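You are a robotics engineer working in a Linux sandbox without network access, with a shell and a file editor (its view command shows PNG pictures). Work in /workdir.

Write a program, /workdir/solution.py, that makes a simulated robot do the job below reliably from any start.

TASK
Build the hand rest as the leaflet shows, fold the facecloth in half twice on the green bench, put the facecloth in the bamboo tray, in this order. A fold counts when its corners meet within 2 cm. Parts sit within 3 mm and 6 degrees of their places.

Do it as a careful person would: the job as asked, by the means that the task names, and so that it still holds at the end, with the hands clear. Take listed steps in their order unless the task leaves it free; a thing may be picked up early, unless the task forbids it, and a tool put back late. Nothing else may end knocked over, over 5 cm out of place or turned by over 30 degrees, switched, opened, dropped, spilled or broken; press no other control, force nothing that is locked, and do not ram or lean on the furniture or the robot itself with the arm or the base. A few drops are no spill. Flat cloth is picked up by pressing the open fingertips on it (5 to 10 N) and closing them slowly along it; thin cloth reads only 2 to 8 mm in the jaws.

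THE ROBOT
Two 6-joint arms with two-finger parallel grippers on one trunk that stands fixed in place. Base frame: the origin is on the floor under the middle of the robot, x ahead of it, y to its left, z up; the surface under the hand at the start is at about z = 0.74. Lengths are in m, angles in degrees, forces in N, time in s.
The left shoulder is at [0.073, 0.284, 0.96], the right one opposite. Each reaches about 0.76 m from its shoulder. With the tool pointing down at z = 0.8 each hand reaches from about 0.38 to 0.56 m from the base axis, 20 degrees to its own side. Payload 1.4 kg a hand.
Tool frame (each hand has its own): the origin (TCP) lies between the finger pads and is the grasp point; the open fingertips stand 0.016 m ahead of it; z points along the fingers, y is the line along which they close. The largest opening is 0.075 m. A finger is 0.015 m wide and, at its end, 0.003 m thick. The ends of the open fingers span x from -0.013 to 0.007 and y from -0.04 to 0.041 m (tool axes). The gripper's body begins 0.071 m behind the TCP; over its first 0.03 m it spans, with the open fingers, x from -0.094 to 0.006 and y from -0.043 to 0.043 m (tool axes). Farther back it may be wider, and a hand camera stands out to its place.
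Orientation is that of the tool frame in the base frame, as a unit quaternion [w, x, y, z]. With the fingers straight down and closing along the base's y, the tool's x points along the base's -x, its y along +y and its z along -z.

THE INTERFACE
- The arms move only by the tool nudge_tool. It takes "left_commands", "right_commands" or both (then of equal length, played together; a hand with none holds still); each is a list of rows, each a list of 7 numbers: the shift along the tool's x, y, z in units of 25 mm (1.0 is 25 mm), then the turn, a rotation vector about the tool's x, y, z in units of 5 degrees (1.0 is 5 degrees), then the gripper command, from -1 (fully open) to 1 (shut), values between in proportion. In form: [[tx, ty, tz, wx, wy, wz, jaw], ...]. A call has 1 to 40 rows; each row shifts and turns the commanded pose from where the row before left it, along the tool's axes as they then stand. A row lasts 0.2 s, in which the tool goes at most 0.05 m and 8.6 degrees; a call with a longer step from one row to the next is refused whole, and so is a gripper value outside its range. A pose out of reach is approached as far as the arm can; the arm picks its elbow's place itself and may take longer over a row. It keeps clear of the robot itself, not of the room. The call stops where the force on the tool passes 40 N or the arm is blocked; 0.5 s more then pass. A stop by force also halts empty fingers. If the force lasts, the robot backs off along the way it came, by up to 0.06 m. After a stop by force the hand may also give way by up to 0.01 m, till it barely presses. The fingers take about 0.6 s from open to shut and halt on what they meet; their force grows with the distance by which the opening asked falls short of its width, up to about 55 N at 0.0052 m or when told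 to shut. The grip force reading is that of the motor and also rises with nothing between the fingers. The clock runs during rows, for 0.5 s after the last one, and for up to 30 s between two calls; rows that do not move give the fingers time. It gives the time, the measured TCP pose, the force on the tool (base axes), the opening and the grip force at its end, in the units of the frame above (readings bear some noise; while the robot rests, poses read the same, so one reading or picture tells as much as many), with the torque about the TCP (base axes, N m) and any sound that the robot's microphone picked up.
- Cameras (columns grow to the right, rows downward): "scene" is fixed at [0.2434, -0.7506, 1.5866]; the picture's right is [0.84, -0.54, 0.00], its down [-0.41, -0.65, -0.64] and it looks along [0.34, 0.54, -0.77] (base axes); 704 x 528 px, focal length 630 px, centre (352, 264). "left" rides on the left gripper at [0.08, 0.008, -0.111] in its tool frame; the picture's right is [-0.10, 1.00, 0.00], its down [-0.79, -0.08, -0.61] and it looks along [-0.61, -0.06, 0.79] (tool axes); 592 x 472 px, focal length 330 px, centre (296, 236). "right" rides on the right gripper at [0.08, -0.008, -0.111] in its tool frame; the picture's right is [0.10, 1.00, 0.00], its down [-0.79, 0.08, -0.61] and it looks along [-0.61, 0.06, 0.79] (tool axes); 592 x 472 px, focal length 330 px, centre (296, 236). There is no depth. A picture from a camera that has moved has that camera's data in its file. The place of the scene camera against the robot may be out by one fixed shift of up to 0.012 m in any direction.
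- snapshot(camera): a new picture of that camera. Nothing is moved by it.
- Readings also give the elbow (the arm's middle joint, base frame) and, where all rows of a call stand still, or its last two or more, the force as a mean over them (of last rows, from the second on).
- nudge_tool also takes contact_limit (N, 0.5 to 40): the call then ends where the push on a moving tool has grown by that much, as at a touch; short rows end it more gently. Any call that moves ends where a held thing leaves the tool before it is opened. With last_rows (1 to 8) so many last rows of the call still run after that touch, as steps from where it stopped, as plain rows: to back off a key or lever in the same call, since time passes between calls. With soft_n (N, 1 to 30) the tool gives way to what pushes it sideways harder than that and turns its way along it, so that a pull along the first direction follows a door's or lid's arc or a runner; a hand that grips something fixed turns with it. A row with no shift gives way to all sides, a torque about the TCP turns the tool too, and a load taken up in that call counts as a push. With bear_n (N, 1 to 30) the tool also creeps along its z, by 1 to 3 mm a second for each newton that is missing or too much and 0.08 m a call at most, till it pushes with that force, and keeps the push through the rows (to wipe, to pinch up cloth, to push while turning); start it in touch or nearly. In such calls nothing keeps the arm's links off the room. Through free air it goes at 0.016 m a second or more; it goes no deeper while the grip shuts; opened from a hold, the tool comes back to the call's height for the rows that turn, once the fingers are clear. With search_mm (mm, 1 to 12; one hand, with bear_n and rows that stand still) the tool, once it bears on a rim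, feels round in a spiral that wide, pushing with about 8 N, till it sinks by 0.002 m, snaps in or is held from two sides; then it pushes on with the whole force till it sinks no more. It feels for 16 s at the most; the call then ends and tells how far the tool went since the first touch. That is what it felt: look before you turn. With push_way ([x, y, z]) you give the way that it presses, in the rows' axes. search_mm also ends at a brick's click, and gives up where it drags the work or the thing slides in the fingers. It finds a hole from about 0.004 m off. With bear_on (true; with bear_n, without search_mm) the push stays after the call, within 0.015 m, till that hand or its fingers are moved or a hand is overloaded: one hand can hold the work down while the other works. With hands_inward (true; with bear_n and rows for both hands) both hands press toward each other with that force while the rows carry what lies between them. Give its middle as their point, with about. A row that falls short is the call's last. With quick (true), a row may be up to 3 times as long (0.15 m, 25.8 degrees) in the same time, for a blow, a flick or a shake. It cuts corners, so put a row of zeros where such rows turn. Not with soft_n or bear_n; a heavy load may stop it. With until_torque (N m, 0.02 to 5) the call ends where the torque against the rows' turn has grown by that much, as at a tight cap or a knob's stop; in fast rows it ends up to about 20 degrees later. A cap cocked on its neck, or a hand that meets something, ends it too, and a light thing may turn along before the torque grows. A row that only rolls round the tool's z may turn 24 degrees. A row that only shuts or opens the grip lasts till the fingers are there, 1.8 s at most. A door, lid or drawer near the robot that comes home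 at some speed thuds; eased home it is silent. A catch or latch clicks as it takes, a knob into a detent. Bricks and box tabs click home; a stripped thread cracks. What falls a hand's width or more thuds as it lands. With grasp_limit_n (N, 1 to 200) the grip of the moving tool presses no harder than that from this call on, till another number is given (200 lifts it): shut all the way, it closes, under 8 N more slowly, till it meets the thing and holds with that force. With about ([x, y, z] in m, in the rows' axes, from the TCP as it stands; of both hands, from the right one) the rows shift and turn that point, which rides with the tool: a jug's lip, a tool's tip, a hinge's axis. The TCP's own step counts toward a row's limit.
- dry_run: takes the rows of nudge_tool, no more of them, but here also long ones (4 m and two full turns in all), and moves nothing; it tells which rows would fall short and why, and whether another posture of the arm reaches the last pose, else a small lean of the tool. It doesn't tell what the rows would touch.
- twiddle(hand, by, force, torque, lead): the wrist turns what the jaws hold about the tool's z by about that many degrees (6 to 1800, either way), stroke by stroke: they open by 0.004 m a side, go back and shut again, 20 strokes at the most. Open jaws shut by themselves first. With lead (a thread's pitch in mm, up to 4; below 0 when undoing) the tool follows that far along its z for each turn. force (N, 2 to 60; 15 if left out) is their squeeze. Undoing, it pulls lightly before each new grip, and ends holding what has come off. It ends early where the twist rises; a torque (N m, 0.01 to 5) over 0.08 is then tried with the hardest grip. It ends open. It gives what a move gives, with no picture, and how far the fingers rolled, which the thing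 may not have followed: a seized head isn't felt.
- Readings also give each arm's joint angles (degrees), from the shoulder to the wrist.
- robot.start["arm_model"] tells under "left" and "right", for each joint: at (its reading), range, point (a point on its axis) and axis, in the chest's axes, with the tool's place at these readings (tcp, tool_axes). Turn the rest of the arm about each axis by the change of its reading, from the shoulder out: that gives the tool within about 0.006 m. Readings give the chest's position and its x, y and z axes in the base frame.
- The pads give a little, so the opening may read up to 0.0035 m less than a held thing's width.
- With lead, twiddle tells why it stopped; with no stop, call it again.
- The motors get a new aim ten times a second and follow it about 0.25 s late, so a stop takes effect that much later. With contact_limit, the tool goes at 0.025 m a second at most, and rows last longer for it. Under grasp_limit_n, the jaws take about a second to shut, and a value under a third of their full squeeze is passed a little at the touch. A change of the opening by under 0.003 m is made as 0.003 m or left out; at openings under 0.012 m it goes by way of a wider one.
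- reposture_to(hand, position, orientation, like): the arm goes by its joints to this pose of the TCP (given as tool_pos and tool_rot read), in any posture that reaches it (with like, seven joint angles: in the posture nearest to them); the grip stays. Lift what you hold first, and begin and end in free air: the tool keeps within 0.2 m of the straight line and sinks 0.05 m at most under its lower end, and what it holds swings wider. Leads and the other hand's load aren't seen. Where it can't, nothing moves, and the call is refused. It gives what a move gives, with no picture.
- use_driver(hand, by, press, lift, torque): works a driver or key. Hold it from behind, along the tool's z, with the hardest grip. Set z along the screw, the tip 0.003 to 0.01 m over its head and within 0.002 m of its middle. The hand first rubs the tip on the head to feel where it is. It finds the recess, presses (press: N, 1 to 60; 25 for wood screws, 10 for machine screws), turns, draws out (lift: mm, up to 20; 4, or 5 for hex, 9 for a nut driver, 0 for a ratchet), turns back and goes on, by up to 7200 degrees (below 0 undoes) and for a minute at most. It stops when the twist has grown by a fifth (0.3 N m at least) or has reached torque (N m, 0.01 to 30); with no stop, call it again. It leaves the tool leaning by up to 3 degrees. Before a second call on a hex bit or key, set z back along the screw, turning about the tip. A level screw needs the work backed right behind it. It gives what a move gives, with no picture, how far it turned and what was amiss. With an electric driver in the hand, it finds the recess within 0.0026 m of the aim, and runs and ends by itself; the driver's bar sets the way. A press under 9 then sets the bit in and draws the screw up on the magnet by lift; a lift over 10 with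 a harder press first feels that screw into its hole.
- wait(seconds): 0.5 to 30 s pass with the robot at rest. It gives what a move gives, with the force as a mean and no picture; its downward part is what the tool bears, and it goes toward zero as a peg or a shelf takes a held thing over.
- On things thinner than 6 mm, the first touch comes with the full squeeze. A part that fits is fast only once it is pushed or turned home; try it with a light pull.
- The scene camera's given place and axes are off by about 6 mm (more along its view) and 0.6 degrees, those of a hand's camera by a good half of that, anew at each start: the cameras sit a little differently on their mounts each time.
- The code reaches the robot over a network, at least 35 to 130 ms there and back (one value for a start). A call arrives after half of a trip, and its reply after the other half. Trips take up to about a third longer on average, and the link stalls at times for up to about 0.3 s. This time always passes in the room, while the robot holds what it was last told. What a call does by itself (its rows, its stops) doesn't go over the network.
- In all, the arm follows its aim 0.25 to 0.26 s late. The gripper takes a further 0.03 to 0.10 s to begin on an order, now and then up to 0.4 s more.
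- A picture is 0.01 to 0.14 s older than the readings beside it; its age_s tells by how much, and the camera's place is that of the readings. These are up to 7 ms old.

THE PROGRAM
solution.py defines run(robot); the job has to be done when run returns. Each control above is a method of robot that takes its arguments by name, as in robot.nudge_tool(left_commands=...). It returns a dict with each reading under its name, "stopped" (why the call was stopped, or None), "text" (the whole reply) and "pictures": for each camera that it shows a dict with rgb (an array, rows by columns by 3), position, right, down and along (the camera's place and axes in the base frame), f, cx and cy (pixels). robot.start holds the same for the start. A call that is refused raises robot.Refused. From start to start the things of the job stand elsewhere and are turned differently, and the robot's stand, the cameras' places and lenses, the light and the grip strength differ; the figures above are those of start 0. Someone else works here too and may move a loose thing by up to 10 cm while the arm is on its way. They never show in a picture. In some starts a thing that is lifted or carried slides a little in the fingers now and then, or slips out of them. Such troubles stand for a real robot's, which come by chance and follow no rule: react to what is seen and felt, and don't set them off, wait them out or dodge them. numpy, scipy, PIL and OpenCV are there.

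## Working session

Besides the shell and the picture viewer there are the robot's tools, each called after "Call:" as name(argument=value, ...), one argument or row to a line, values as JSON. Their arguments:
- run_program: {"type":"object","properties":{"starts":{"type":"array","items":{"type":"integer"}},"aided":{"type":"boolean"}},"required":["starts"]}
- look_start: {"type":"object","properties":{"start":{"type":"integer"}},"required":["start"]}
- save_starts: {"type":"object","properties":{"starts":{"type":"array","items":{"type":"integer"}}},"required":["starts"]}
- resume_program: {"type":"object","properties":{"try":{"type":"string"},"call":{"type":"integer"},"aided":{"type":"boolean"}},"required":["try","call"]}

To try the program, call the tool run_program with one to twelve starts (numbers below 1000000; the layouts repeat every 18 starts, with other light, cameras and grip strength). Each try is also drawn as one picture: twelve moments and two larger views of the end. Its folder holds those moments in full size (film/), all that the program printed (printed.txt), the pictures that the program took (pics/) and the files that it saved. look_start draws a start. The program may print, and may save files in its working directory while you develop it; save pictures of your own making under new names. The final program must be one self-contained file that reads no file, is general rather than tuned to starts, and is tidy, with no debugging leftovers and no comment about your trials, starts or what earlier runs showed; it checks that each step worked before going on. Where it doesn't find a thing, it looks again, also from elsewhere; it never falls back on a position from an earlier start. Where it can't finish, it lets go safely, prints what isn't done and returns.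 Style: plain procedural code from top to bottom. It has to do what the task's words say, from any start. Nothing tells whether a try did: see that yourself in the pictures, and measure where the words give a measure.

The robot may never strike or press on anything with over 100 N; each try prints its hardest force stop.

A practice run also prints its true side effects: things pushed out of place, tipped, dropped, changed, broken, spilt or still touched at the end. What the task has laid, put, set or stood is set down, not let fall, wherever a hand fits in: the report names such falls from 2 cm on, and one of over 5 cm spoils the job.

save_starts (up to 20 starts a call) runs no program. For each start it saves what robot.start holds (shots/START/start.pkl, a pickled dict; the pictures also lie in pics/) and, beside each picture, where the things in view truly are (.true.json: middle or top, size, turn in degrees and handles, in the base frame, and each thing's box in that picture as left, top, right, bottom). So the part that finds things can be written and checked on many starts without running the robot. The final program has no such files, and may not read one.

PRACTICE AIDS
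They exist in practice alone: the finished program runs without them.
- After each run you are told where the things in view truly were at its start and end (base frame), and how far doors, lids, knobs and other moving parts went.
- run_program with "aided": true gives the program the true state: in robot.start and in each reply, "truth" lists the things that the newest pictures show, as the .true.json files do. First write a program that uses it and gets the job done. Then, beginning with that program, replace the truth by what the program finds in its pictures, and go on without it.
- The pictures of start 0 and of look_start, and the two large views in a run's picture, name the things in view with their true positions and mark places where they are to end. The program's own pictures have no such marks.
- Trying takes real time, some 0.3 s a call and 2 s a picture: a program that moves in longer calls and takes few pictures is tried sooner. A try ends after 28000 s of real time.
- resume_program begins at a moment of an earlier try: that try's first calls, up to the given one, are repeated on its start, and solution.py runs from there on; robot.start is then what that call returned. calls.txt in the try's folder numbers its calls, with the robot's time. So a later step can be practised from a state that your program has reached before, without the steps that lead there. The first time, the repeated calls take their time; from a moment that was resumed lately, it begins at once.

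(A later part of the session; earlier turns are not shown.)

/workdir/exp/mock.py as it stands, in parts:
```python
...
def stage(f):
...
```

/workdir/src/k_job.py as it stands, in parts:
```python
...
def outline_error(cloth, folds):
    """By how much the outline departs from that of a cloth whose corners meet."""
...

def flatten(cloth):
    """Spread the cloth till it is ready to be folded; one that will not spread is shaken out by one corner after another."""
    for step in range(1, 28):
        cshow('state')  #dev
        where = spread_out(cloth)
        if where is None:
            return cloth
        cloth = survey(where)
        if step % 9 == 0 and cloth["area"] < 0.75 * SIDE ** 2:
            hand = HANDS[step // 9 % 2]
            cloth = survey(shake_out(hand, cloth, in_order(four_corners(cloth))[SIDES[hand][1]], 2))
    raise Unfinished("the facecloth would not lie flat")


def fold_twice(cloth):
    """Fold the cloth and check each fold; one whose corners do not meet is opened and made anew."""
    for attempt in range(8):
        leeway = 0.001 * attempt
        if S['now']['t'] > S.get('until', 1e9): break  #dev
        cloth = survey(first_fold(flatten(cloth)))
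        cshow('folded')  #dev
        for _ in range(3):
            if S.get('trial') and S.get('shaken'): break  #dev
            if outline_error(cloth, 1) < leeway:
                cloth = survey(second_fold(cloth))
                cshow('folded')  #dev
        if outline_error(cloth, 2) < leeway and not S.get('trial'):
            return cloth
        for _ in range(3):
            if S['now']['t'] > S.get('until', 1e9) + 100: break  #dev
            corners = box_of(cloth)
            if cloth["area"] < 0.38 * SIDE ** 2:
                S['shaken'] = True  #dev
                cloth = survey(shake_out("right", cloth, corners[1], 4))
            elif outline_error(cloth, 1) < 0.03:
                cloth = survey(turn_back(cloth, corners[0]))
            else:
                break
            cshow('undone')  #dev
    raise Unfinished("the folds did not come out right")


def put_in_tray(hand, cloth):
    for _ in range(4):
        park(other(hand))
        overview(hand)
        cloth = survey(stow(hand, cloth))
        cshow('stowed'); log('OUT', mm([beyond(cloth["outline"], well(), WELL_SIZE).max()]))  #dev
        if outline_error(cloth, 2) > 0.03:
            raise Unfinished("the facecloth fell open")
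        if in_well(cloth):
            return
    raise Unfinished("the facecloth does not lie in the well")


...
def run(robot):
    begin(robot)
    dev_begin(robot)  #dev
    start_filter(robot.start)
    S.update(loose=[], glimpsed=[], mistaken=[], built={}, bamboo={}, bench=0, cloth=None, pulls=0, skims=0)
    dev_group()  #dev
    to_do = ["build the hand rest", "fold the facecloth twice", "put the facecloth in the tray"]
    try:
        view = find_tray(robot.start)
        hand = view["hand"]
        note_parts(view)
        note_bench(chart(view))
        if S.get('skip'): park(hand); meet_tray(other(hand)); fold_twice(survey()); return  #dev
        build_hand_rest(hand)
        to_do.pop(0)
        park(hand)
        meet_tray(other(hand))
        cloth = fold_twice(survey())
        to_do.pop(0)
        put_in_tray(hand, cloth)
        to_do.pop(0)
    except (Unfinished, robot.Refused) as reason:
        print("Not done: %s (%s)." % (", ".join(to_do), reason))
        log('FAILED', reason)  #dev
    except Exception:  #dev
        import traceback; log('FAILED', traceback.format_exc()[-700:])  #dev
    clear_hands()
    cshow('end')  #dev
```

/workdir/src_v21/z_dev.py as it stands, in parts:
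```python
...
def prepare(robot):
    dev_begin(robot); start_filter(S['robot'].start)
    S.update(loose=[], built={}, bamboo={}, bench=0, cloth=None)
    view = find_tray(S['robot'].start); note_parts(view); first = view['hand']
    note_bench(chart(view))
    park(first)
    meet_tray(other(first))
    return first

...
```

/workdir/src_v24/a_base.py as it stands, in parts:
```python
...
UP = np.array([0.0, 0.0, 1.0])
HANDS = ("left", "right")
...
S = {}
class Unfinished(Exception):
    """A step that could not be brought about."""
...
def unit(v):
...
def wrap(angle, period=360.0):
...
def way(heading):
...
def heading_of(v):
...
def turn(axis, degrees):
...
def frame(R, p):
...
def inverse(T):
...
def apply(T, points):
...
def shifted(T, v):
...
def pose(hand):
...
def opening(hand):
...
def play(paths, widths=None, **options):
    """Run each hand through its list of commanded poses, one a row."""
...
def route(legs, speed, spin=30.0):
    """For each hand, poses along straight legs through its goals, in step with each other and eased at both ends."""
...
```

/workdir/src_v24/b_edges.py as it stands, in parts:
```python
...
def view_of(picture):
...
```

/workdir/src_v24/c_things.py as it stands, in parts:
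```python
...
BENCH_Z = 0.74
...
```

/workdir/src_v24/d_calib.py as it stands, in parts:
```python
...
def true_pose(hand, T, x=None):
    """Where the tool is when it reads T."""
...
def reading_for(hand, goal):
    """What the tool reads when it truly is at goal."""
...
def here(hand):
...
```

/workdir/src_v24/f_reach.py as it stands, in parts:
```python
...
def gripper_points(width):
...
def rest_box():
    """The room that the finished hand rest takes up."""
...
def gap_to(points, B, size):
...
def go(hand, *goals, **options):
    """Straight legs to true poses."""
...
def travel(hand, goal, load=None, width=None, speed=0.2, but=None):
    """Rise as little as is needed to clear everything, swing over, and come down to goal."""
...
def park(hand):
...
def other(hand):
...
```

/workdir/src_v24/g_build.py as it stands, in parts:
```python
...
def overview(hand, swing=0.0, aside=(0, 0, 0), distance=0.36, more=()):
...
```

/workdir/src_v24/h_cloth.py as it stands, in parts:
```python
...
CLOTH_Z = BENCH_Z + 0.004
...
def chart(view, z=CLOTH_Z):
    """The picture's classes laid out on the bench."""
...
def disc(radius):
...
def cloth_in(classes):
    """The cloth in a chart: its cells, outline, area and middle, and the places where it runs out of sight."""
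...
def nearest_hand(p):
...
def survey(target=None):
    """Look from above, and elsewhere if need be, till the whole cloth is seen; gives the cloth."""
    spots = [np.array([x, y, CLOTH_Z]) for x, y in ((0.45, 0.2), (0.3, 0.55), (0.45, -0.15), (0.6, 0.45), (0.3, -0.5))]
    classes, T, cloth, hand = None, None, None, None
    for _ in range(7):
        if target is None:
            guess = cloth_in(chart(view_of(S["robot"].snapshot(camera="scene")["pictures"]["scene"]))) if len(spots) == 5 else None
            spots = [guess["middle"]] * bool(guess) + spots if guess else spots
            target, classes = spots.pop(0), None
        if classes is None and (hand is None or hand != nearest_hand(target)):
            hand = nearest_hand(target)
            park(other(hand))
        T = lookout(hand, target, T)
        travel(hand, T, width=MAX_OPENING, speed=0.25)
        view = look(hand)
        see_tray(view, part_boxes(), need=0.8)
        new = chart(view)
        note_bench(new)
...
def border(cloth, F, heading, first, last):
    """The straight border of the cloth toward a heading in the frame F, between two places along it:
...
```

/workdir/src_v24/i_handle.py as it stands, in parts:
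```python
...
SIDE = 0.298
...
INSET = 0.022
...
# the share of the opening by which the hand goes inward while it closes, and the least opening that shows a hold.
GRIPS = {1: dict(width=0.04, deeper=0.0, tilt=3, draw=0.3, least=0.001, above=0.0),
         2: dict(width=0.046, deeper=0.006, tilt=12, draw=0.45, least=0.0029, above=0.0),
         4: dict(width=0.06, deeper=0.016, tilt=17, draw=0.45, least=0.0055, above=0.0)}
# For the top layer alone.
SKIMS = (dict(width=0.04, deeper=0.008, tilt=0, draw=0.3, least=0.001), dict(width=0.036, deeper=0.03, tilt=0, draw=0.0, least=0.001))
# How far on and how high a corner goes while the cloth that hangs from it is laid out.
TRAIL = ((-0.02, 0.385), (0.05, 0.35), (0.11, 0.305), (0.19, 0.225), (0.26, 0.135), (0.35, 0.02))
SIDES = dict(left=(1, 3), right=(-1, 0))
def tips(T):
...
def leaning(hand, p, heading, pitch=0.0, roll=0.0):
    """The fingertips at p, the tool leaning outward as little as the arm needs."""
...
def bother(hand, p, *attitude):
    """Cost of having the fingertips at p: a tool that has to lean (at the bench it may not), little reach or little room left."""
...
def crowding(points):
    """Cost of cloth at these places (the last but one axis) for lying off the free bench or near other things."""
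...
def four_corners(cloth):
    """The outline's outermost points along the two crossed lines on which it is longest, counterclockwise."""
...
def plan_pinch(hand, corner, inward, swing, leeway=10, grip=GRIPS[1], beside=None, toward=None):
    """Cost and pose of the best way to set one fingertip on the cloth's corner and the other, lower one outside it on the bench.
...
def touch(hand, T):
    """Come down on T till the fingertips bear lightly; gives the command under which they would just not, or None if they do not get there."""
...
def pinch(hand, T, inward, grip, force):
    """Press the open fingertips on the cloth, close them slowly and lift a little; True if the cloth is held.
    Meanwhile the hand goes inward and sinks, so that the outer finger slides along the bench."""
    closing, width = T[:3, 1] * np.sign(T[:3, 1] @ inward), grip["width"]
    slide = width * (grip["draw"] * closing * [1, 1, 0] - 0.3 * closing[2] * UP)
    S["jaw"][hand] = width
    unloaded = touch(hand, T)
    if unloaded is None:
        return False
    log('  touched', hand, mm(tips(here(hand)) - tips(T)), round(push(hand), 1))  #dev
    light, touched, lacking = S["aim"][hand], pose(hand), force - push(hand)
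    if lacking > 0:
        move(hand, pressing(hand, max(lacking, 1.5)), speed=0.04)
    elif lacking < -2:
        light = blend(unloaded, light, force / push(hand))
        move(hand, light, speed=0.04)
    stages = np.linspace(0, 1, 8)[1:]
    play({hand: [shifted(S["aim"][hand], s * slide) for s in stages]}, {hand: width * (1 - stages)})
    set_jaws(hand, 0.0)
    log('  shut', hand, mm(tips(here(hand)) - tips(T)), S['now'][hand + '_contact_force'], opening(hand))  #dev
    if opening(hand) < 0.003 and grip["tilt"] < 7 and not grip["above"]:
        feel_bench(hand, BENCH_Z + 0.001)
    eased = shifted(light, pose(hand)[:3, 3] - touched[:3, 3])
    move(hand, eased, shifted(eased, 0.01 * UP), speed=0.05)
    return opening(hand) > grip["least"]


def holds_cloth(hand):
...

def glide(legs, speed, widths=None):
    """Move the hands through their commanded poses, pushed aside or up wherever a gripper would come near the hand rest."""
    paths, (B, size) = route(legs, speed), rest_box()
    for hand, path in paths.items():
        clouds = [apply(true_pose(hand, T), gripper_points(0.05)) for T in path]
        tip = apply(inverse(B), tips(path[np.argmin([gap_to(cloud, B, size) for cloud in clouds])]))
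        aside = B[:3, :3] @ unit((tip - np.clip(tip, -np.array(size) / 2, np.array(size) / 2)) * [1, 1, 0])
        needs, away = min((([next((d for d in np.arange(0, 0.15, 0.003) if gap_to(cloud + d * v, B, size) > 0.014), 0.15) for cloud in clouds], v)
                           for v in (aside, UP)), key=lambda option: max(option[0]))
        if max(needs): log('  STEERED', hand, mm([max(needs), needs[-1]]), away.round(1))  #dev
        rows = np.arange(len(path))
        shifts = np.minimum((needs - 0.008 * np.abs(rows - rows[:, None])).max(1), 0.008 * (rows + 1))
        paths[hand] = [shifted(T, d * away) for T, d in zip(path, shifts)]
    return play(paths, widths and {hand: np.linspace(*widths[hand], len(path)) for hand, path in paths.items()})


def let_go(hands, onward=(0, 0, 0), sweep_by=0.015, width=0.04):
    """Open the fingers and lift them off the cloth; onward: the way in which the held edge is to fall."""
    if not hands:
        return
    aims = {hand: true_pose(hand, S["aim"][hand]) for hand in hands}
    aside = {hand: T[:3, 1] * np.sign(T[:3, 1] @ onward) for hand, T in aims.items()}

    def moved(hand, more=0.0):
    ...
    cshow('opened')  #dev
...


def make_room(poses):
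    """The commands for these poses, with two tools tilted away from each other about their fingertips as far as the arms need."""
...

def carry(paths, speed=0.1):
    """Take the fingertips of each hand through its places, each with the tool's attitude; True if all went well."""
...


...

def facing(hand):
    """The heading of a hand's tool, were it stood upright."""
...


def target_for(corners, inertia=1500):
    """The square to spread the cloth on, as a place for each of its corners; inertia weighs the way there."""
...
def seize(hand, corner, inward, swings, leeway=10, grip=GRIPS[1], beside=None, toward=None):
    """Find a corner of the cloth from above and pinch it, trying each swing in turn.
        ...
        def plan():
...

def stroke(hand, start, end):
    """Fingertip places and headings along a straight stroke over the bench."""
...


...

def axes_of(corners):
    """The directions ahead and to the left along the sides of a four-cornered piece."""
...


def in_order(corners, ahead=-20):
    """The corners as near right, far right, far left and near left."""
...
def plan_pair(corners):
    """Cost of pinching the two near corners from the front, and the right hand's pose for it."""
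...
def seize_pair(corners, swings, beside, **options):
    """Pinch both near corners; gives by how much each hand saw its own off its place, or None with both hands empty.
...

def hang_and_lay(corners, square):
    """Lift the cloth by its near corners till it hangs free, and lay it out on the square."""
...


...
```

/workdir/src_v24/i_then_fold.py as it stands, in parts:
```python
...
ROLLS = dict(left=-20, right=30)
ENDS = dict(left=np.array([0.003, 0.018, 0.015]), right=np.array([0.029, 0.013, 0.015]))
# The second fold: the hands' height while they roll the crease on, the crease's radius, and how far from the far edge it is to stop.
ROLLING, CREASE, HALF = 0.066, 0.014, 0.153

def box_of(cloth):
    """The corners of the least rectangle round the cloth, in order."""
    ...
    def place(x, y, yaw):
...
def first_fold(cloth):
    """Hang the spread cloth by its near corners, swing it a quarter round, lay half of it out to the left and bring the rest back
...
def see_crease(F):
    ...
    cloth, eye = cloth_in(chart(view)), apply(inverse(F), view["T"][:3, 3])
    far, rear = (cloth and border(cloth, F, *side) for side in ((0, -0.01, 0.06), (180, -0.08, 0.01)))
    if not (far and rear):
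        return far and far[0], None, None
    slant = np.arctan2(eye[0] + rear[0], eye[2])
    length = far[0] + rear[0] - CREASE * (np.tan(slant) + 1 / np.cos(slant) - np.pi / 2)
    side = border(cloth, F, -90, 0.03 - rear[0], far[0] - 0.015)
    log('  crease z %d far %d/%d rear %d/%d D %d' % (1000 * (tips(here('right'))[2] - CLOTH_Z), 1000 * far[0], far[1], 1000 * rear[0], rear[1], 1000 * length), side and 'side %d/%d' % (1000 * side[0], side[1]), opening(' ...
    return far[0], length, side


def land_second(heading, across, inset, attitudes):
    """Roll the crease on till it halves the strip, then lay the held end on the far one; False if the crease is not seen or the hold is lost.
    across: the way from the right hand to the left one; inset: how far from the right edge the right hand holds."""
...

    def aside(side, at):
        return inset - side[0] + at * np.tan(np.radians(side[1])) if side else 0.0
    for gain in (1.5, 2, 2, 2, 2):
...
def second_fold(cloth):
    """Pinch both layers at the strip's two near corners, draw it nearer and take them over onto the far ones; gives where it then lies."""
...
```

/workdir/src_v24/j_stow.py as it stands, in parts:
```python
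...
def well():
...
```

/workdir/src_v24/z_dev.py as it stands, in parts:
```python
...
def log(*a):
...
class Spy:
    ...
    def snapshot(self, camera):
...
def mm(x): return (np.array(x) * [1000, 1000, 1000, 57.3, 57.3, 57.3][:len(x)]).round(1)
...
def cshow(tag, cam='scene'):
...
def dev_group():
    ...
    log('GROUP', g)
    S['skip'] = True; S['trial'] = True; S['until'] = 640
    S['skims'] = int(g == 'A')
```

View /workdir/pics/a.png

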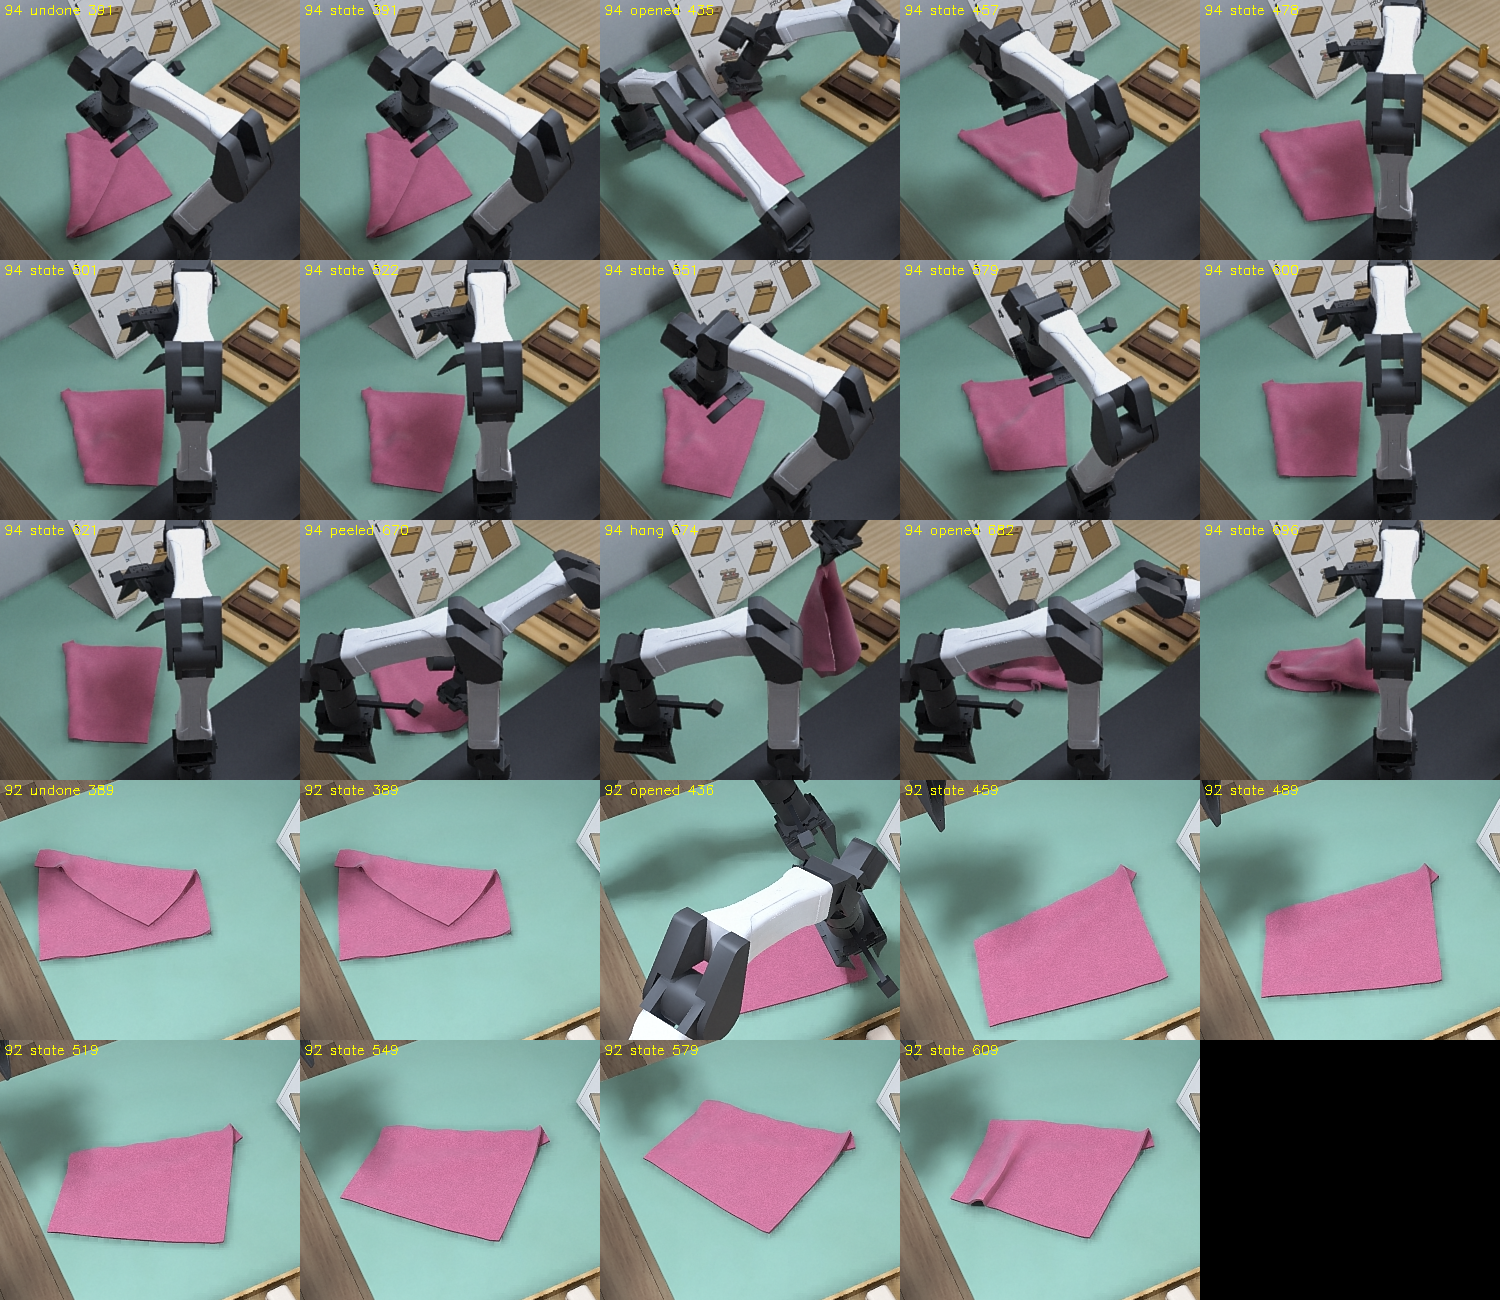

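```bash
cd /workdir; grep -h -B1 "cut short" runs/03[78]_start*/log.txt | grep -v "^--" | cut -c1-150 | head -70
```

```text
[ 367.4]   touched right [-1.   1.3  4.2] 8.9
[ 368.4]   cut short: stopped in row 2 (right hand): the force on the tool passed its limit at 40 N (the reading
[ 319.6]   marks [([2.5, 0.0], 0.0019)]
[ 322.7]   cut short: ['the arm is stretched; short by 0.003 m and 0.0 degrees']
[ 346.0]   touched right [-0.5 -1.   2.6] 5.6
[ 348.6]   cut short: stopped in row 2 (right hand): the force on the tool passed its limit at 40 N (the reading
[ 335.9]   touched left [ 0.9 -2.   3.3] 17.0
[ 338.1]   cut short: stopped in row 2 (left hand): the force on the tool passed its limit at 40 N (the readings
[ 590.6]   shut right [16.2  3.2  0.8] [-2.7, -1.2, 7.4] 0.0038
[ 598.2]   cut short: ['the arm would meet the other arm; short by 0.005 m and 2.0 degrees']
[ 178.8]   STEERED right [36. 36.] [0.1 1.  0. ]
[ 184.4]   cut short: ["the arm can't take that pose from this posture; short by 0.02 m and 1.0 degrees"]
[  77.6]   survey left (0.0529, 44, array([0.3724, 0.3347]))
[  82.7]   cut short: ['joint 4 at its end (1 is at the shoulder']
[  85.0]   survey left (0.0545, 16, array([0.3693, 0.3312]))
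[  88.2]   cut short: ['joint 4 at its end (1 is at the shoulder']
[ 666.7]   survey left (0.0279, 23, array([0.3382, 0.1969]))
[ 672.4]   cut short: ['joint 4 at its end (1 is at the shoulder']
[ 721.3]   survey left (0.0278, 32, array([0.3411, 0.2144]))
[ 726.5]   cut short: ['joint 4 at its end (1 is at the shoulder']
[ 728.7]   cut short: ['joint 4 at its end (1 is at the shoulder']
[ 746.6]   survey left (0.0279, 20, array([0.3282, 0.1664]))
[ 752.3]   cut short: ['joint 4 at its end (1 is at the shoulder']
[ 800.1]   survey left (0.0274, 40, array([0.3456, 0.2118]))
[ 804.9]   cut short: ['joint 4 at its end (1 is at the shoulder']
[ 860.0] TRUTH hang open 0.16 top 1.143 [[252, 45, 983], [250, 12, 1043], [273, 105, 847], [257, 135, 833]] sides [69, 218, 37, 175] 
[ 865.5]   cut short: ['the arm is stretched; short by 0.018 m and 2.0 degrees']
[1190.0]   marks [([7.5, 5.0], 0.0023)]
[1193.0]   cut short: ['the arm is stretched; short by 0.005 m and 0.0 degrees']
[ 724.3]   marks [([10.0, -2.5], 0.0027)]
[ 726.2]   cut short: ['the arm is stretched; short by 0.005 m and 0.0 degrees']
[ 487.5]   marks [([7.5, -2.5], 0.0026)]
[ 489.5]   cut short: ['the arm is stretched; short by 0.003 m and 0.0 degrees']
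[ 575.8]   STEERED right [15. 15.] [0. 1. 0.]
[ 576.9]   cut short: ['joint 4 at its end (1 is at the shoulder']
[ 538.9]   touched right [ 0.5 -0.4  4.6] 10.2
[ 539.8]   cut short: stopped in row 3 (right hand): the force on the tool passed its limit at 40 N (the reading
[ 551.7]   touched right [-0.4 -1.   4.2] 9.6
[ 552.5]   cut short: stopped in row 2 (right hand): the force on the tool passed its limit at 40 N (the reading
[ 133.9]   STEERED right [33. 33.] [0.4 0.9 0. ]
[ 139.2]   cut short: ['the arm is stretched; short by 0.022 m and 1.0 degrees']
[ 299.0]   STEERED right [33. 33.] [0.4 0.9 0. ]
[ 304.4]   cut short: ['the arm is stretched; short by 0.018 m and 1.0 degrees']
[ 365.0]   STEERED right [33. 30.] [0.3 0.9 0. ]
[ 370.6]   cut short: ['the arm is stretched; short by 0.023 m and 1.0 degrees']
[ 426.1]   replanned 3
[ 428.2]   cut short: ['joint 4 at its end (1 is at the shoulder']
[ 446.8]   touched right [ 1.3  0.5 -2. ] 2.2
[ 455.4]   cut short: stopped in row 3 (right hand): the held thing left the tool; the commanded pose is now the
[ 663.5]   STEERED right [63. 63.] [0.4 0.9 0. ]
[ 668.3]   cut short: ["the arm can't take that pose from this posture; short by 0.02 m and 1.0 degrees"]
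[ 319.0]   marks [([0.0, 0.0], 0.0025)]
[ 321.9]   cut short: ['the arm is stretched; short by 0.004 m and 0.0 degrees']
[ 406.1]   shut left [ 8.8 -2.4 -0.6] [-1.8, -0.1, 5.8] 0.0045
[ 409.1]   cut short: ['joint 4 at its end (1 is at the shoulder']
[ 631.3]   touched right [0.6 2.9 0.5] 7.9
[ 632.3]   cut short: stopped in row 2 (right hand): the force on the tool passed its limit at 40 N (the reading
```

```bash
cd /workdir; for d in runs/03[78]_start*; do if grep -q "  crease" $d/log.txt; then echo -n "${d:5} "; grep -E "  drag|  crease" $d/log.txt | sed -E 's/.*drag ([0-9.]+) .*inset (\[[^]]*\]).*/drag \1 in\2/; s/.*crease z ([0-9]+) far (-?[0-9]+)\/.* D ([0-9]+) (side [^ ]*|None).*/|\1 \2 \3 \4/' | tr '\n' ' '; echo; fi; done | cut -c1-200; python3 exp/k58.py 037,038 2>&1 | tail -22
```

```text
037_start72 drag 0.06 in[31.5] |71 105 195 side 27/3 |67 43 159 side 28/3 |64 35 153 side 31/2 
037_start74 drag 0.09 in[31.7] |54 145 197 None 
037_start75 drag 0.075 in[31.5] |68 89 177 None |66 54 157 side 47/-2 
037_start77 drag 0.135 in[36.6] |69 102 175 None |66 70 155 None 
037_start78 drag 0.09 in[26.7] |76 83 186 side 25/-5 |62 37 160 side 26/-5 |63 27 161 side 26/-5 |67 11 150 side 26/-5 
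037_start79 drag 0.075 in[36.6] |73 84 177 side 26/1 |67 50 150 side 40/0 |36 34 147 side 40/-3 
037_start80 drag 0.105 in[32.7] |67 112 189 side 31/1 |65 59 161 side 34/0 |64 46 154 side 34/0 
037_start81 drag 0.06 in[14.3] |71 92 170 side 15/8 |66 72 159 side 15/8 |65 64 154 side 15/9 |37 47 149 side 21/8 
037_start82 drag 0.09 in[34.4] |74 99 180 None |65 62 160 side 40/0 |60 56 163 side 34/0 |67 37 149 side 33/0 
037_start84 drag 0.15 in[30.5] |71 106 183 side 36/2 |66 62 157 side 34/2 |35 39 148 side 34/2 
037_start85 drag 0.075 in[33.4] |71 94 170 side 41/-3 |65 69 152 side 30/2 |36 51 144 side 38/2 
037_start86 drag 0.09 in[22.3] |73 109 182 side 37/1 |66 68 166 side 24/1 |63 48 154 side 22/2 |36 33 146 side 3/-19 
038_start101 drag 0.15 in[29.1] |71 83 162 None |66 71 160 side 47/0 |61 58 156 side 35/-1 
038_start90 drag 0.075 in[31.6] |71 81 155 side 30/-4 |36 58 146 side 30/-7 
038_start93 drag 0.06 in[30.1] |70 77 154 side 38/5 |38 54 147 side 40/5 
038_start94 drag 0.12 in[34.] |73 87 168 side 25/1 |64 67 163 side 32/-3 |65 53 156 side 35/-3 
038_start96 drag 0.105 in[31.7] |73 101 186 side 33/0 |67 56 165 side 29/1 
038_start97 drag 0.075 in[39.7] |74 87 167 None |63 67 152 None 
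038_start99 drag 0.075 in[36.7] |73 99 180 side 38/2 |66 55 158 side 39/1 |37 39 156 side 45/-1 
037 72   fold1 F  15,  5 N  19, -6 | fold2 d  14,  8 inner-Ftop  16,-12 outer-Flow  20, -6 inner-outer  10,  2 sides 21 all 31
037 74   fold1 F   2,-38 N  12, -2 | fold2 d  -5,-36 inner-Ftop  11, 48 outer-Flow -41,  8 inner-outer  47,  3 sides 49 all 57
037 75   fold1 F  17,  6 N  17, -7 | fold2 d  17,  7 inner-Ftop   4, -9 outer-Flow  16,  4 inner-outer   5, -6 sides 18 all 21
037 77   fold1 F  12,  4 N  20, -9 | fold2 d  11,  5 inner-Ftop   1, 10 outer-Flow  -3, 15 inner-outer  16,  1 sides 16 all 20
037 78   fold1 F   9,  1 N  11,-16 | fold2 d   6,  2 inner-Ftop  32, -7 outer-Flow  -8,  5 inner-outer  47,-10 sides 48 all 48
037 79   fold1 F  23, 27 N  30,-21 | fold2 d  24, 27 inner-Ftop   7,-30 outer-Flow  29, 16 inner-outer   3,-19 sides 36 all 36
037 80   fold1 F   8, -1 N  14,-17 | fold2 d   7,  0 inner-Ftop  25,  3 outer-Flow  11, 10 inner-outer  22, -5 sides 26 all 34
037 81   fold1 F   9,  2 N  11,-12 | fold2 d   5,  3 inner-Ftop   4,-17 outer-Flow -10, -2 inner-outer  20,-11 sides 23 all 23
037 82   fold1 F  18,  9 N  20, -9 | fold2 d  11, 10 inner-Ftop  33, -4 outer-Flow  26,  8 inner-outer  18, -1 sides 34 all 45
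037 84   fold1 F  18,  3 N  17,-13 | fold2 d  16,  6 inner-Ftop  -1, -8 outer-Flow   4,  2 inner-outer  11, -4 sides 17 all 17
037 85   fold1 F   4,  1 N   7, -3 | fold2 d   4,  1 inner-Ftop   1, -4 outer-Flow -15,  0 inner-outer  20, -2 sides 21 all 21
037 86   fold1 F   7,-28 N  15,-17 | fold2 d  14,-25 inner-Ftop   2,-15 outer-Flow   0,-30 inner-outer  17,-10 sides 30 all 44
038 101  fold1 F  17, 14 N  18, -6 | fold2 d  14, 11 inner-Ftop   1,-19 outer-Flow   4, -9 inner-outer  11,  1 sides 19 all 23
038 90   fold1 F  10,  7 N  15, -2 | fold2 d   6,  5 inner-Ftop  -1, -4 outer-Flow -18,  0 inner-outer  23,  1 sides 23 all 25
038 93   fold1 F   9,  3 N  15,-23 | fold2 d   6,  4 inner-Ftop   0,-27 outer-Flow -10, -5 inner-outer  17,-16 sides 27 all 27
038 94   fold1 F   5, -5 N  11,-13 | fold2 d   5,-10 inner-Ftop  19, 14 outer-Flow  10, 25 inner-outer  14,-21 sides 27 all 36
038 96   fold1 F   4,  8 N  14, -4 | fold2 d   6,  8 inner-Ftop   7,  2 outer-Flow -12,  5 inner-outer  26,  5 sides 26 all 26
038 97   fold1 F  11,  0 N  10, -9 | fold2 d  13,  0 inner-Ftop   5, 12 outer-Flow   5, 21 inner-outer  13, -8 sides 22 all 22
038 99   fold1 F  14,  6 N  15,  0 | fold2 d  15,  6 inner-Ftop   2,  6 outer-Flow   8,  2 inner-outer  10, 10 sides 17 all 22
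```

```bash
cd /workdir; cat > /tmp/ed1.py <<'E'
import re
def sub(path, old, new, count=1):
    s=open(path).read(); assert s.count(old)>=1, (path, old[:60]); open(path,'w').write(s.replace(old,new) if count==0 else s.replace(old,new,count))
def cut(path, first, last, new):
    s=open(path).read(); a=s.index(first); b=s.index(last,a) if last else len(s); open(path,'w').write(s[:a]+new+s[b:])
E
cat > /tmp/e39.py <<'E'
exec(open('/tmp/ed1.py').read())
h='/workdir/src/i_handle.py'; f='/workdir/src/i_then_fold.py'; k='/workdir/src/k_job.py'; c='/workdir/src/h_cloth.py'
cut(c,'    spots = [np.array([x, y, CLOTH_Z])','        if classes is None and (hand','''    spots = [np.array([x, y, CLOTH_Z]) for x, y in ((0.45, 0.2), (0.3, 0.55), (0.45, -0.15), (0.6, 0.45), (0.3, -0.5))]
    classes, T, cloth, hand, asked = None, None, None, None, False
    for k in range(7):
        if target is None:
            guess = None if asked else cloth_in(chart(view_of(S["robot"].snapshot(camera="scene")["pictures"]["scene"])))
            target, classes, asked = guess["middle"] if guess else spots[k % len(spots)], None, True
''')
sub(h,'''SKIMS = (dict(width=0.04, deeper=0.008, tilt=0, draw=0.3, least=0.001), dict(width=0.036, deeper=0.03, tilt=0, draw=0.0, least=0.001))''',
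 '''SKIM, LAYER = dict(width=0.04, deeper=0.008, tilt=0, draw=0.3, least=0.001), 0.005''')
sub(h,'GRIPS = {1: dict(width=0.04, deeper=0.0, tilt=3,','GRIPS = {1: dict(width=0.04, deeper=-0.003, tilt=7,')
sub(h,'grip["tilt"] < 7 and','grip["tilt"] < 11 and')
cut(h,'def glide(','def let_go(','''def escape(hand, path):
    """How far each of these commands has to give way, aside or upward, to keep the gripper off the hand rest, and which way."""
    clouds, (B, size) = [apply(true_pose(hand, T), gripper_points(0.05)) for T in path], rest_box()
    tip = apply(inverse(B), tips(path[np.argmin([gap_to(cloud, B, size) for cloud in clouds])]))
    aside = B[:3, :3] @ unit((tip - np.clip(tip, -np.array(size) / 2, np.array(size) / 2)) * [1, 1, 0])
    return min((([next((d for d in np.arange(0, 0.15, 0.003) if gap_to(cloud + d * v, B, size) > 0.014), 0.15) for cloud in clouds], v)
                for v in (aside, UP)), key=lambda option: max(option[0]))


def glide(legs, speed, widths=None):
    """Move the hands through their commanded poses, giving way wherever a gripper would come near the hand rest."""
    paths = route(legs, speed)
    for hand, path in paths.items():
        needs, away = escape(hand, path)
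        if max(needs): log('  STEERED', hand, mm([max(needs), needs[-1]]), away.round(1))  #dev
        rows = np.arange(len(path))
        shifts = np.minimum((needs - 0.008 * np.abs(rows - rows[:, None])).max(1), 0.008 * (rows + 1))
        paths[hand] = [shifted(T, d * away) for T, d in zip(path, shifts)]
    return play(paths, widths and {hand: np.linspace(*widths[hand], len(path)) for hand, path in paths.items()})


''')
cut(h,'def carry(','def facing(','''def stand(hand, p, *attitude):
    """The pose for a stop on the way, moved off the hand rest if need be."""
    T = leaning(hand, p, *attitude)
    (need,), away = escape(hand, [reading_for(hand, T)])
    if need: log('  MOVED', hand, mm([need]), away.round(1))  #dev
    return leaning(hand, p + need * away, *attitude) if need else T


def carry(paths, speed=0.1):
    """Take the fingertips of each hand through its places, each with the tool's attitude; True if all went well.
    A place that an arm does not reach is left out."""
    stages = [make_room({hand: stand(hand, *stop) for hand, stop in zip(paths, stops)}) for stops in zip(*paths.values())]
    while stages:
        reply = glide({hand: [stage[hand] for stage in stages] for hand in paths}, speed)
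        gaps = [sum(np.linalg.norm(tips(stage[hand]) - tips(pose(hand))) for hand in paths) for stage in stages]
        stages = stages[np.argmin(gaps) + 1:] if reply["short"] and all(map(holds_cloth, paths)) else []
    arrived = all(np.linalg.norm(tips(here(hand)) - path[-1][0]) < 0.04 for hand, path in paths.items())
    return arrived and not reply["stopped"] and all(map(holds_cloth, paths))


def set_down(hands):
    """Lower what is held to the bench, drawing it away from the bench's near edge, and let it go."""
    for _ in range(2):
        places = {hand: tips(here(hand)) for hand in hands}
        height = max([p[2] - CLOTH_Z for hand, p in places.items() if holds_cloth(hand)], default=0)
        if height > 0.03:
            ahead = np.clip(0.5 - max(p[0] for p in places.values()), 0, 0.8 * height)
            carry({hand: [(np.array([p[0] + s * ahead, p[1], CLOTH_Z + z]), facing(hand)) for s, z in ((0.4, 0.8 * height), (1, 0.02))]
                   for hand, p in places.items()})
    let_go(hands)


''')
cut(h,'def stroke(','def axes_of(','''def stroke(hand, start, end, layers=1):
    """Fingertip places and headings along a straight stroke over the bench."""
    points = [(start + s * (end - start)) * [1, 1, 0] + (BENCH_Z + LAYER * layers - 0.002) * UP for s in np.linspace(0, 1, 5)]
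    return [(p, heading_of(p - S["arm"][hand]["base"])) for p in points]


def stroke_cost(hand, start, end):
    return sum(bother(hand, *stop) for stop in stroke(hand, start, end)[::2])


def pull(hand, start, end, layers=1):
    """Set the shut fingertips on the cloth and slide it along the bench."""
    park(other(hand))
    poses = [leaning(hand, *stop) for stop in stroke(hand, start, end, layers)]
    travel(hand, leaning(hand, tips(poses[0]) + 0.07 * UP, heading_of(-poses[0][:3, 0])), width=0.0, speed=0.25)
    if touch(hand, poses[0]) is not None:
        press = (S["aim"][hand] - reading_for(hand, poses[0]))[2, 3] - 0.002
        glide({hand: [shifted(reading_for(hand, T), press * UP) for T in poses]}, 0.07)
        log('  pulled', hand, mm(press * UP)[2], mm(tips(here(hand)) - end), S['now'][hand + '_contact_force'])  #dev
    rise(hand, 0.05)


def spot_on(cloth, corner, margin=0.018):
    """The place nearest to a corner that lies well on the cloth."""
    spots = places(np.argwhere(cv2.erode(cloth["mask"], disc(margin)))[:, ::-1])
    return spots[np.linalg.norm(spots - corner, axis=1).argmin()] if len(spots) else cloth["middle"]


def dragged(cloth, start, shift):
    """How the cloth moves as a whole when it is drawn along at one place."""
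    T = np.eye(4)
    for _ in range(5):
        p, arm = apply(T, start), T[:3, :3] @ (start - cloth["middle"])
        R = turn(UP, np.degrees(np.cross(arm, shift / 5)[2] / (arm @ arm + cloth["area"] / 6)))
        T = frame(R, p + shift / 5 - R @ p) @ T
    return T


def shove(cloth, fault, layers=1):
    """Draw the cloth along by its leading edge so that fault, a cost of the way it moves, gets least; gives where it then lies."""
    plans, rim = [], cloth["outline"][::len(cloth["outline"]) // 16]
    for outward in range(0, 360, 30):
        start = spot_on(cloth, cloth["middle"] + 0.3 * way(outward), 0.018 + 0.004 * layers)
        for shift in (length * way(outward + swing) for length in (0.04, 0.08, 0.13) for swing in (-75, -50, -25, 0, 25, 50, 75)):
            T = dragged(cloth, start, shift)
            plans.append((fault(T) + 100 * np.linalg.norm(shift), T, start, start + shift))
    best = (np.inf,)
    for cost, T, start, end in sorted(plans, key=lambda plan: plan[0])[:60]:
        cost += crowding(apply(T, rim)) / 2 if cost < best[0] else 0
        for hand in HANDS if cost < best[0] else ():
            best = min(best, (cost + stroke_cost(hand, start, end) / 8, T, hand, start, end), key=lambda plan: plan[0])
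    log('shove', round(fault(np.eye(4))), '->', round(fault(best[1])), round(best[0]), best[2], best[3][:2].round(2), best[4][:2].round(2))  #dev
    pull(*best[2:], layers)
    return apply(best[1], cloth["middle"])


''')
cut(h,'def hang_and_lay(',None,'''def twist(hand, inward, goal):
    """The turn of a hand that brings the finger that stood inward on the cloth to the side of goal."""
    closing = here(hand)[:3, 1]
    return wrap(heading_of(goal) - heading_of(closing * np.sign(closing @ inward)))


def lay_out(square, width, twists):
    """Lift the cloth by the two held corners till it hangs free, and lay it out on the square."""
    ahead, left = axes_of(square)
    rise, lay = {}, {}
    for hand, (side, _) in SIDES.items():
        start, heading, middle = tips(here(hand)), facing(hand), square.mean(0) + side * width / 2 * left
        outward = heading_of(middle - S["arm"][hand]["base"])
        turned = np.clip(wrap(heading - outward) + twists[hand], -110, 110) - wrap(heading - outward)
        pitch = -10 * side * way(heading + turned) @ left
        top = middle - 0.185 * ahead + 0.305 * UP
        rise[hand] = [(start + (top - start) * [s ** 2, s ** 2, s], heading + s * turned, pitch) for s in np.linspace(0, 1, 7)[1:]]
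        lay[hand] = [(middle + s * ahead + z * UP, heading + turned, pitch)
                     for s, z in ((-0.165, 0.28), (-0.115, 0.255), (-0.07, 0.225), (-0.01, 0.165), (0.045, 0.105), (0.1, 0.045), (0.135, 0.008))]
        log('  turn', hand, round(heading), round(turned))  #dev
    if carry(rise, 0.12) or any(map(holds_cloth, HANDS)) and tips(here("left"))[2] > CLOTH_Z + 0.15:
        cshow('hung')  #dev
        if carry(lay, 0.1):
            return let_go(HANDS, ahead)
    set_down(HANDS)


def hang_and_lay(corners):
    """Pinch the cloth's near corners and lay it out anew; gives where it then lies."""
    (ahead, left), square = axes_of(corners), in_order(target_for(corners, 0))
    options = {hand: {} for hand in HANDS}
    dev_grips(options, left)  #dev
    if not seize_pair(corners, (45, 0, -45), plan_pair(corners)[1], **options):
        return corners.mean(0)
    cshow('gripped')  #dev
    width = min(np.linalg.norm(corners[0] - corners[3]) + 0.01, SIDE) - 2 * INSET - 0.004
    lay_out(square, width, {hand: twist(hand, ahead - side * left, axes_of(square)[0]) for hand, (side, _) in SIDES.items()})
    return square.mean(0)


def is_flat(cloth, corners):
    """Whether the cloth is spread, with both of its near corners free."""
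    size, near = np.sqrt(cloth["area"]), corners[[0, 3]]
    log('shape', mm(np.linalg.norm(corners - np.roll(corners, 1, 0), axis=1)[:3]), mm(np.linalg.norm(near - cloth["middle"], axis=1)), 'area', round(size * 1000))  #dev
    return size > SIDE - 0.009 and np.linalg.norm(near[0] - near[1]) > size - 0.012 and np.linalg.norm(near - cloth["middle"], axis=1).min() > 0.2


def stretch(cloth, corners):
    """Draw the corner that most needs it outward; gives where the cloth then lies."""
    goals, plans = target_for(corners), []
    for corner, goal, weight in zip(corners, goals, (1, 0.3, 0.3, 1)):
        inward, start = unit(cloth["middle"] - corner), spot_on(cloth, corner)
        need = weight * ((corner - goal) @ inward + 0.5 * np.linalg.norm(goal - corner))
        for hand in HANDS:
            cost = stroke_cost(hand, start, start + goal - corner) / 8000 + 0.01 * (hand != nearest_hand(cloth["middle"]))
            plans.append((cost - need, hand, start, start + goal - corner))
    log('pull', [round(1000 * p[0]) for p in plans], *[np.round(x[:2], 2) for x in min(plans, key=lambda plan: plan[0])[2:]])  #dev
    pull(*min(plans, key=lambda plan: plan[0])[1:])
    return (cloth["middle"] + goals.mean(0)) / 2


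def present(cloth, corners):
    """Move the cloth as a whole so that a long side of it lies where both hands can take it; gives where it then lies."""
    square, lengths = in_order(target_for(corners, 0)), np.linalg.norm(corners - np.roll(corners, 1, 0), axis=1)
    goal, along = (square[0] + square[3]) / 2 + 0.01 * axes_of(square)[0], square[0] - square[3]

    def fault(T):
        moved = apply(T, corners)
        return min(700 * np.linalg.norm((moved[k] + moved[k - 1]) / 2 - goal) - 600 * min(lengths[k], 0.27)
                   + abs(wrap(heading_of(moved[k] - moved[k - 1]) - heading_of(along))) for k in range(4))
    return shove(cloth, fault)


def peel(hand, corner, inward, layers, beside=None):
    """Pinch only the top layer at a corner of the folded cloth; True if something is held."""
    held = seize(hand, corner, inward, (0, 0, 0), 40, dict(SKIM, above=LAYER * layers) if layers > 1 else GRIPS[1], beside) is not None
    log('PEEL', hand, layers, 0, held, opening(hand)); cshow('peeled')  #dev
    return held


def shake_out(hand, cloth):
    """Hang the cloth by the top layer of a corner, so that it falls open, and lay it out; gives where it then lies."""
    corners = in_order(four_corners(cloth))
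    corner = corners[SIDES[hand][1]]
    park(other(hand))
    log('SHAKE')  #dev
    if not peel(hand, corner, unit(cloth["middle"] - corner), 2):
        return cloth["middle"]
    square = in_order(target_for(corners, 0))
    start, near = tips(here(hand)), square[SIDES[hand][1]]
    onward = unit(square.mean(0) - near)
    path = [start + [0, 0, 0.1], (start + near) / 2 + 0.3 * UP] + [near + s * onward + z * UP for s, z in TRAIL]
    if carry({hand: [(p, facing(hand)) for p in path]}, 0.13):
        let_go([hand], onward)
    else:
        set_down([hand])
    return square.mean(0)


def reopen(cloth, layers):
    """Take the two uppermost corners of the strip or the packet, one in each hand, and lay the cloth out; gives where it then lies."""
    corners = box_of(cloth)
    (ahead, left), square = axes_of(corners), in_order(target_for(corners, 0))
    corner, face, aside = (corners[0], 1, 0.2 * left) if layers == 2 else (corners[1], -1, 0.14 * left - 0.11 * ahead)
    inward = unit(left + face * ahead)
    park("right")
    log('REOPEN', layers)  #dev
    if not peel("left", corner, inward, layers):
        return cloth["middle"]
    start, twists = tips(here("left")), dict(left=twist("left", inward, left) + 90 * face)
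    path = [(start + s * aside + z * UP, facing("left")) for s, z in ((0.05, 0.04), (0.4, 0.09), (1, 0.08))]
    if carry({"left": path}) and peel("right", corner, inward, layers - 1, here("left")):
        lay_out(square, SIDE - 2 * INSET - 0.015, dict(twists, right=twist("right", inward, face * ahead)))
        return square.mean(0)
    set_down(["left"])
    return cloth["middle"]


def fetch(cloth, hands, grip):
    """Slide the packet till these hands reach the corner where it is open; gives the cloth."""
    for _ in range(2):
        corners = box_of(cloth)
        inward = unit(cloth["middle"] - corners[1])

        def cost(shift):
            return max(plan_pinch(hand, corners[1] + shift, inward, 0, 30, grip)[0] for hand in hands) + 300 * np.linalg.norm(shift)
        if cost(np.zeros(3)) < 90:
            break
        goals = corners + min((np.array([x, y, 0]) for x in (-0.05, -0.1) for y in (-0.08, -0.04, 0, 0.04)), key=cost)
        cloth = survey(shove(cloth, lambda T: 2000 * np.linalg.norm(apply(T, corners) - goals, axis=1).mean(), 4))
    return cloth
''')
sub(f,'left=np.array([0.003, 0.018, 0.015]), right=np.array([0.029, 0.013, 0.015])','left=np.array([0.006, 0.012, 0.015]), right=np.array([0.029, 0.010, 0.015])')
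cut(f,'    far, rear = (cloth and','def land_second','''    far, rear = (cloth and border(cloth, F, *side) for side in ((0, -0.01, 0.06), (180, -0.08, 0.01)))
    side = cloth and border(cloth, F, -90, 0.03 - rear[0] if rear else -0.06, far[0] - 0.015 if far else 0.015)
    if not (far and rear):
        log('  nocrease', far, rear, side)  #dev
        return far and far[0], None, side
    slant = np.arctan2(eye[0] + rear[0], eye[2])
    length = far[0] + rear[0] - CREASE * (np.tan(slant) + 1 / np.cos(slant) - np.pi / 2)
    log('  crease z %d far %d/%d rear %d/%d D %d' % (1000 * (tips(here('right'))[2] - CLOTH_Z), 1000 * far[0], far[1], 1000 * rear[0], rear[1], 1000 * length), side and 'side %d/%d' % (1000 * side[0], side[1]), opening('left'), opening('right'))  #dev
    return far[0], length, side


''')
sub(f,'''        return inset - side[0] + at * np.tan(np.radians(side[1])) if side else 0.0''','''        return inset - side[0] + at * np.tan(np.radians(side[1])) if side else inset - HIDDEN''')
sub(f,'''ROLLING, CREASE, HALF = 0.066, 0.014, 0.153''','''# HIDDEN: how far to the right the strip's edge lies where the hand's camera loses it.
ROLLING, CREASE, HALF, HIDDEN = 0.066, 0.014, 0.153, 0.05''')
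cut(k,'def flatten(','def put_in_tray','''def flatten(cloth):
    """Spread the cloth till it is ready to be folded: draw its corners out while that helps, then hang it and lay it out.
    One that will not spread is shaken out by a corner."""
    pulls, before = 0, 0.0
    for step in range(1, 31):
        cshow('state')  #dev
        corners = in_order(four_corners(cloth))
        flat, handy, growing = is_flat(cloth, corners), plan_pair(corners)[0] < 80, cloth["area"] > 1.03 * before
        before, pulls = cloth["area"], pulls + 1 + (not growing)
        if S.get('cycles') and S['now']['t'] > S['until']: break  #dev
        if flat and S.get('cycles'): flat = False  #dev
        if flat and handy:
            return cloth
        if step % 11 == 0 and cloth["area"] < 0.8 * SIDE ** 2:
            where, pulls, before = shake_out(HANDS[step % 2], cloth), 0, 0.0
        elif handy and np.linalg.norm(corners[0] - corners[3]) > np.clip(0.28 - 0.02 * pulls, 0.12, 0.21):
            where, pulls, before = hang_and_lay(corners), 0, 0.0
        elif growing and cloth["area"] < 0.9 * SIDE ** 2:
            where = stretch(cloth, corners)
        else:
            where = present(cloth, corners)
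        cloth = survey(where)
    raise Unfinished("the facecloth would not lie flat")


def fold_twice(cloth):
    """Fold the cloth and check each fold; one whose corners do not meet is opened and made anew."""
    for attempt in range(8):
        leeway = 0.001 * attempt
        if S['now']['t'] > S.get('until', 1e9): break  #dev
        cloth = survey(first_fold(flatten(cloth)))
        cshow('folded')  #dev
        for _ in range(3):
            if S.get('trial') and attempt % 2 == S['skims']: break  #dev
            if outline_error(cloth, 1) < leeway + 0.006 * bool(S.get('trial')):
                cloth = survey(second_fold(cloth))
                cshow('folded')  #dev
        if outline_error(cloth, 2) < leeway and not S.get('trial'):
            return cloth
        for _ in range(3):
            if S['now']['t'] > S.get('until', 1e9) + 60: break  #dev
            if cloth["area"] < 0.38 * SIDE ** 2:
                cloth = survey(reopen(fetch(cloth, HANDS, dict(SKIM, above=4 * LAYER)), 4))
            elif outline_error(cloth, 1) < 0.03:
                cloth = survey(reopen(cloth, 2))
            else:
                break
            cshow('undone')  #dev
    raise Unfinished("the folds did not come out right")


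''')
sub(k,'''        park(other(hand))
        overview(hand)
''','''        cloth = fetch(cloth, [hand], GRIPS[4])
        park(other(hand))
        overview(hand)
''')
sub(k,', cloth=None, pulls=0, skims=0)',', cloth=None)')
z='/workdir/src/z_dev.py'
cut(z,"    S['skip'] = True",None,'''    S['skip'] = True; S['trial'] = True; S['until'] = 760
    S['rng'] = np.random.default_rng(int(abs(S['now']['left_joint angles'][0] * 1000 + S['now']['right_contact_force'][0] * 77 + S['robot'].start['pictures']['scene']['rgb'].sum() % 1000)))
    S['skims'] = int(S['rng'].integers(2))
    S['cycles'] = g == 'A'

def dev_grips(options, left):
    if S.get('cycles') and S['cloth']['area'] > 0.92 * SIDE ** 2:
        r = S['rng']
        for hand in HANDS:
            options[hand] = dict(toward=left, grip=dict(GRIPS[1], deeper=round(r.uniform(-0.01, 0.002), 4), tilt=int(r.integers(0, 14)), draw=float(r.choice([0.3, 0.5]))))
    S['grips'] = {hand: options[hand].get('grip', GRIPS[1]) for hand in HANDS}
''')
sub(h,"    light, touched, lacking = S","    S.setdefault('touch', {})[hand] = (here(hand), grip, force, S['truth'], inward)  #dev\n    light, touched, lacking = S")
E
python3 /tmp/e39.py && ./build.sh exp/none.py; python3 - <<'E'
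import pickle,json
exec(open('/workdir/dev.py').read())
for s in range(18):
    try: st=start(s)
    except Exception as e: print(s,'x'); continue
    print(s,'AB'[int(round(10*(st['left_joint angles'][0]+st['right_joint angles'][1])))%2],end='; ')
E
grep -h GROUP runs/038_start*/log.txt | tr '\n' ' '
```

```text
0 A; 1 B; 2 B; 3 B; 4 A; 5 B; 6 B; 7 A; 8 A; 9 A; 10 B; 11 B; 12 A; 13 B; 14 A; 15 A; 16 A; 17 A; [   0.0] GROUP B [   0.0] GROUP A [   0.0] GROUP B [   0.0] GROUP A [   0.0] GROUP B [   0.0] GROUP B [   0.0] GROUP B [   0.0] GROUP A [   0.0] GROUP A [   0.0] GROUP A [   0.0] GROUP A [   0.0] GROUP B 
```

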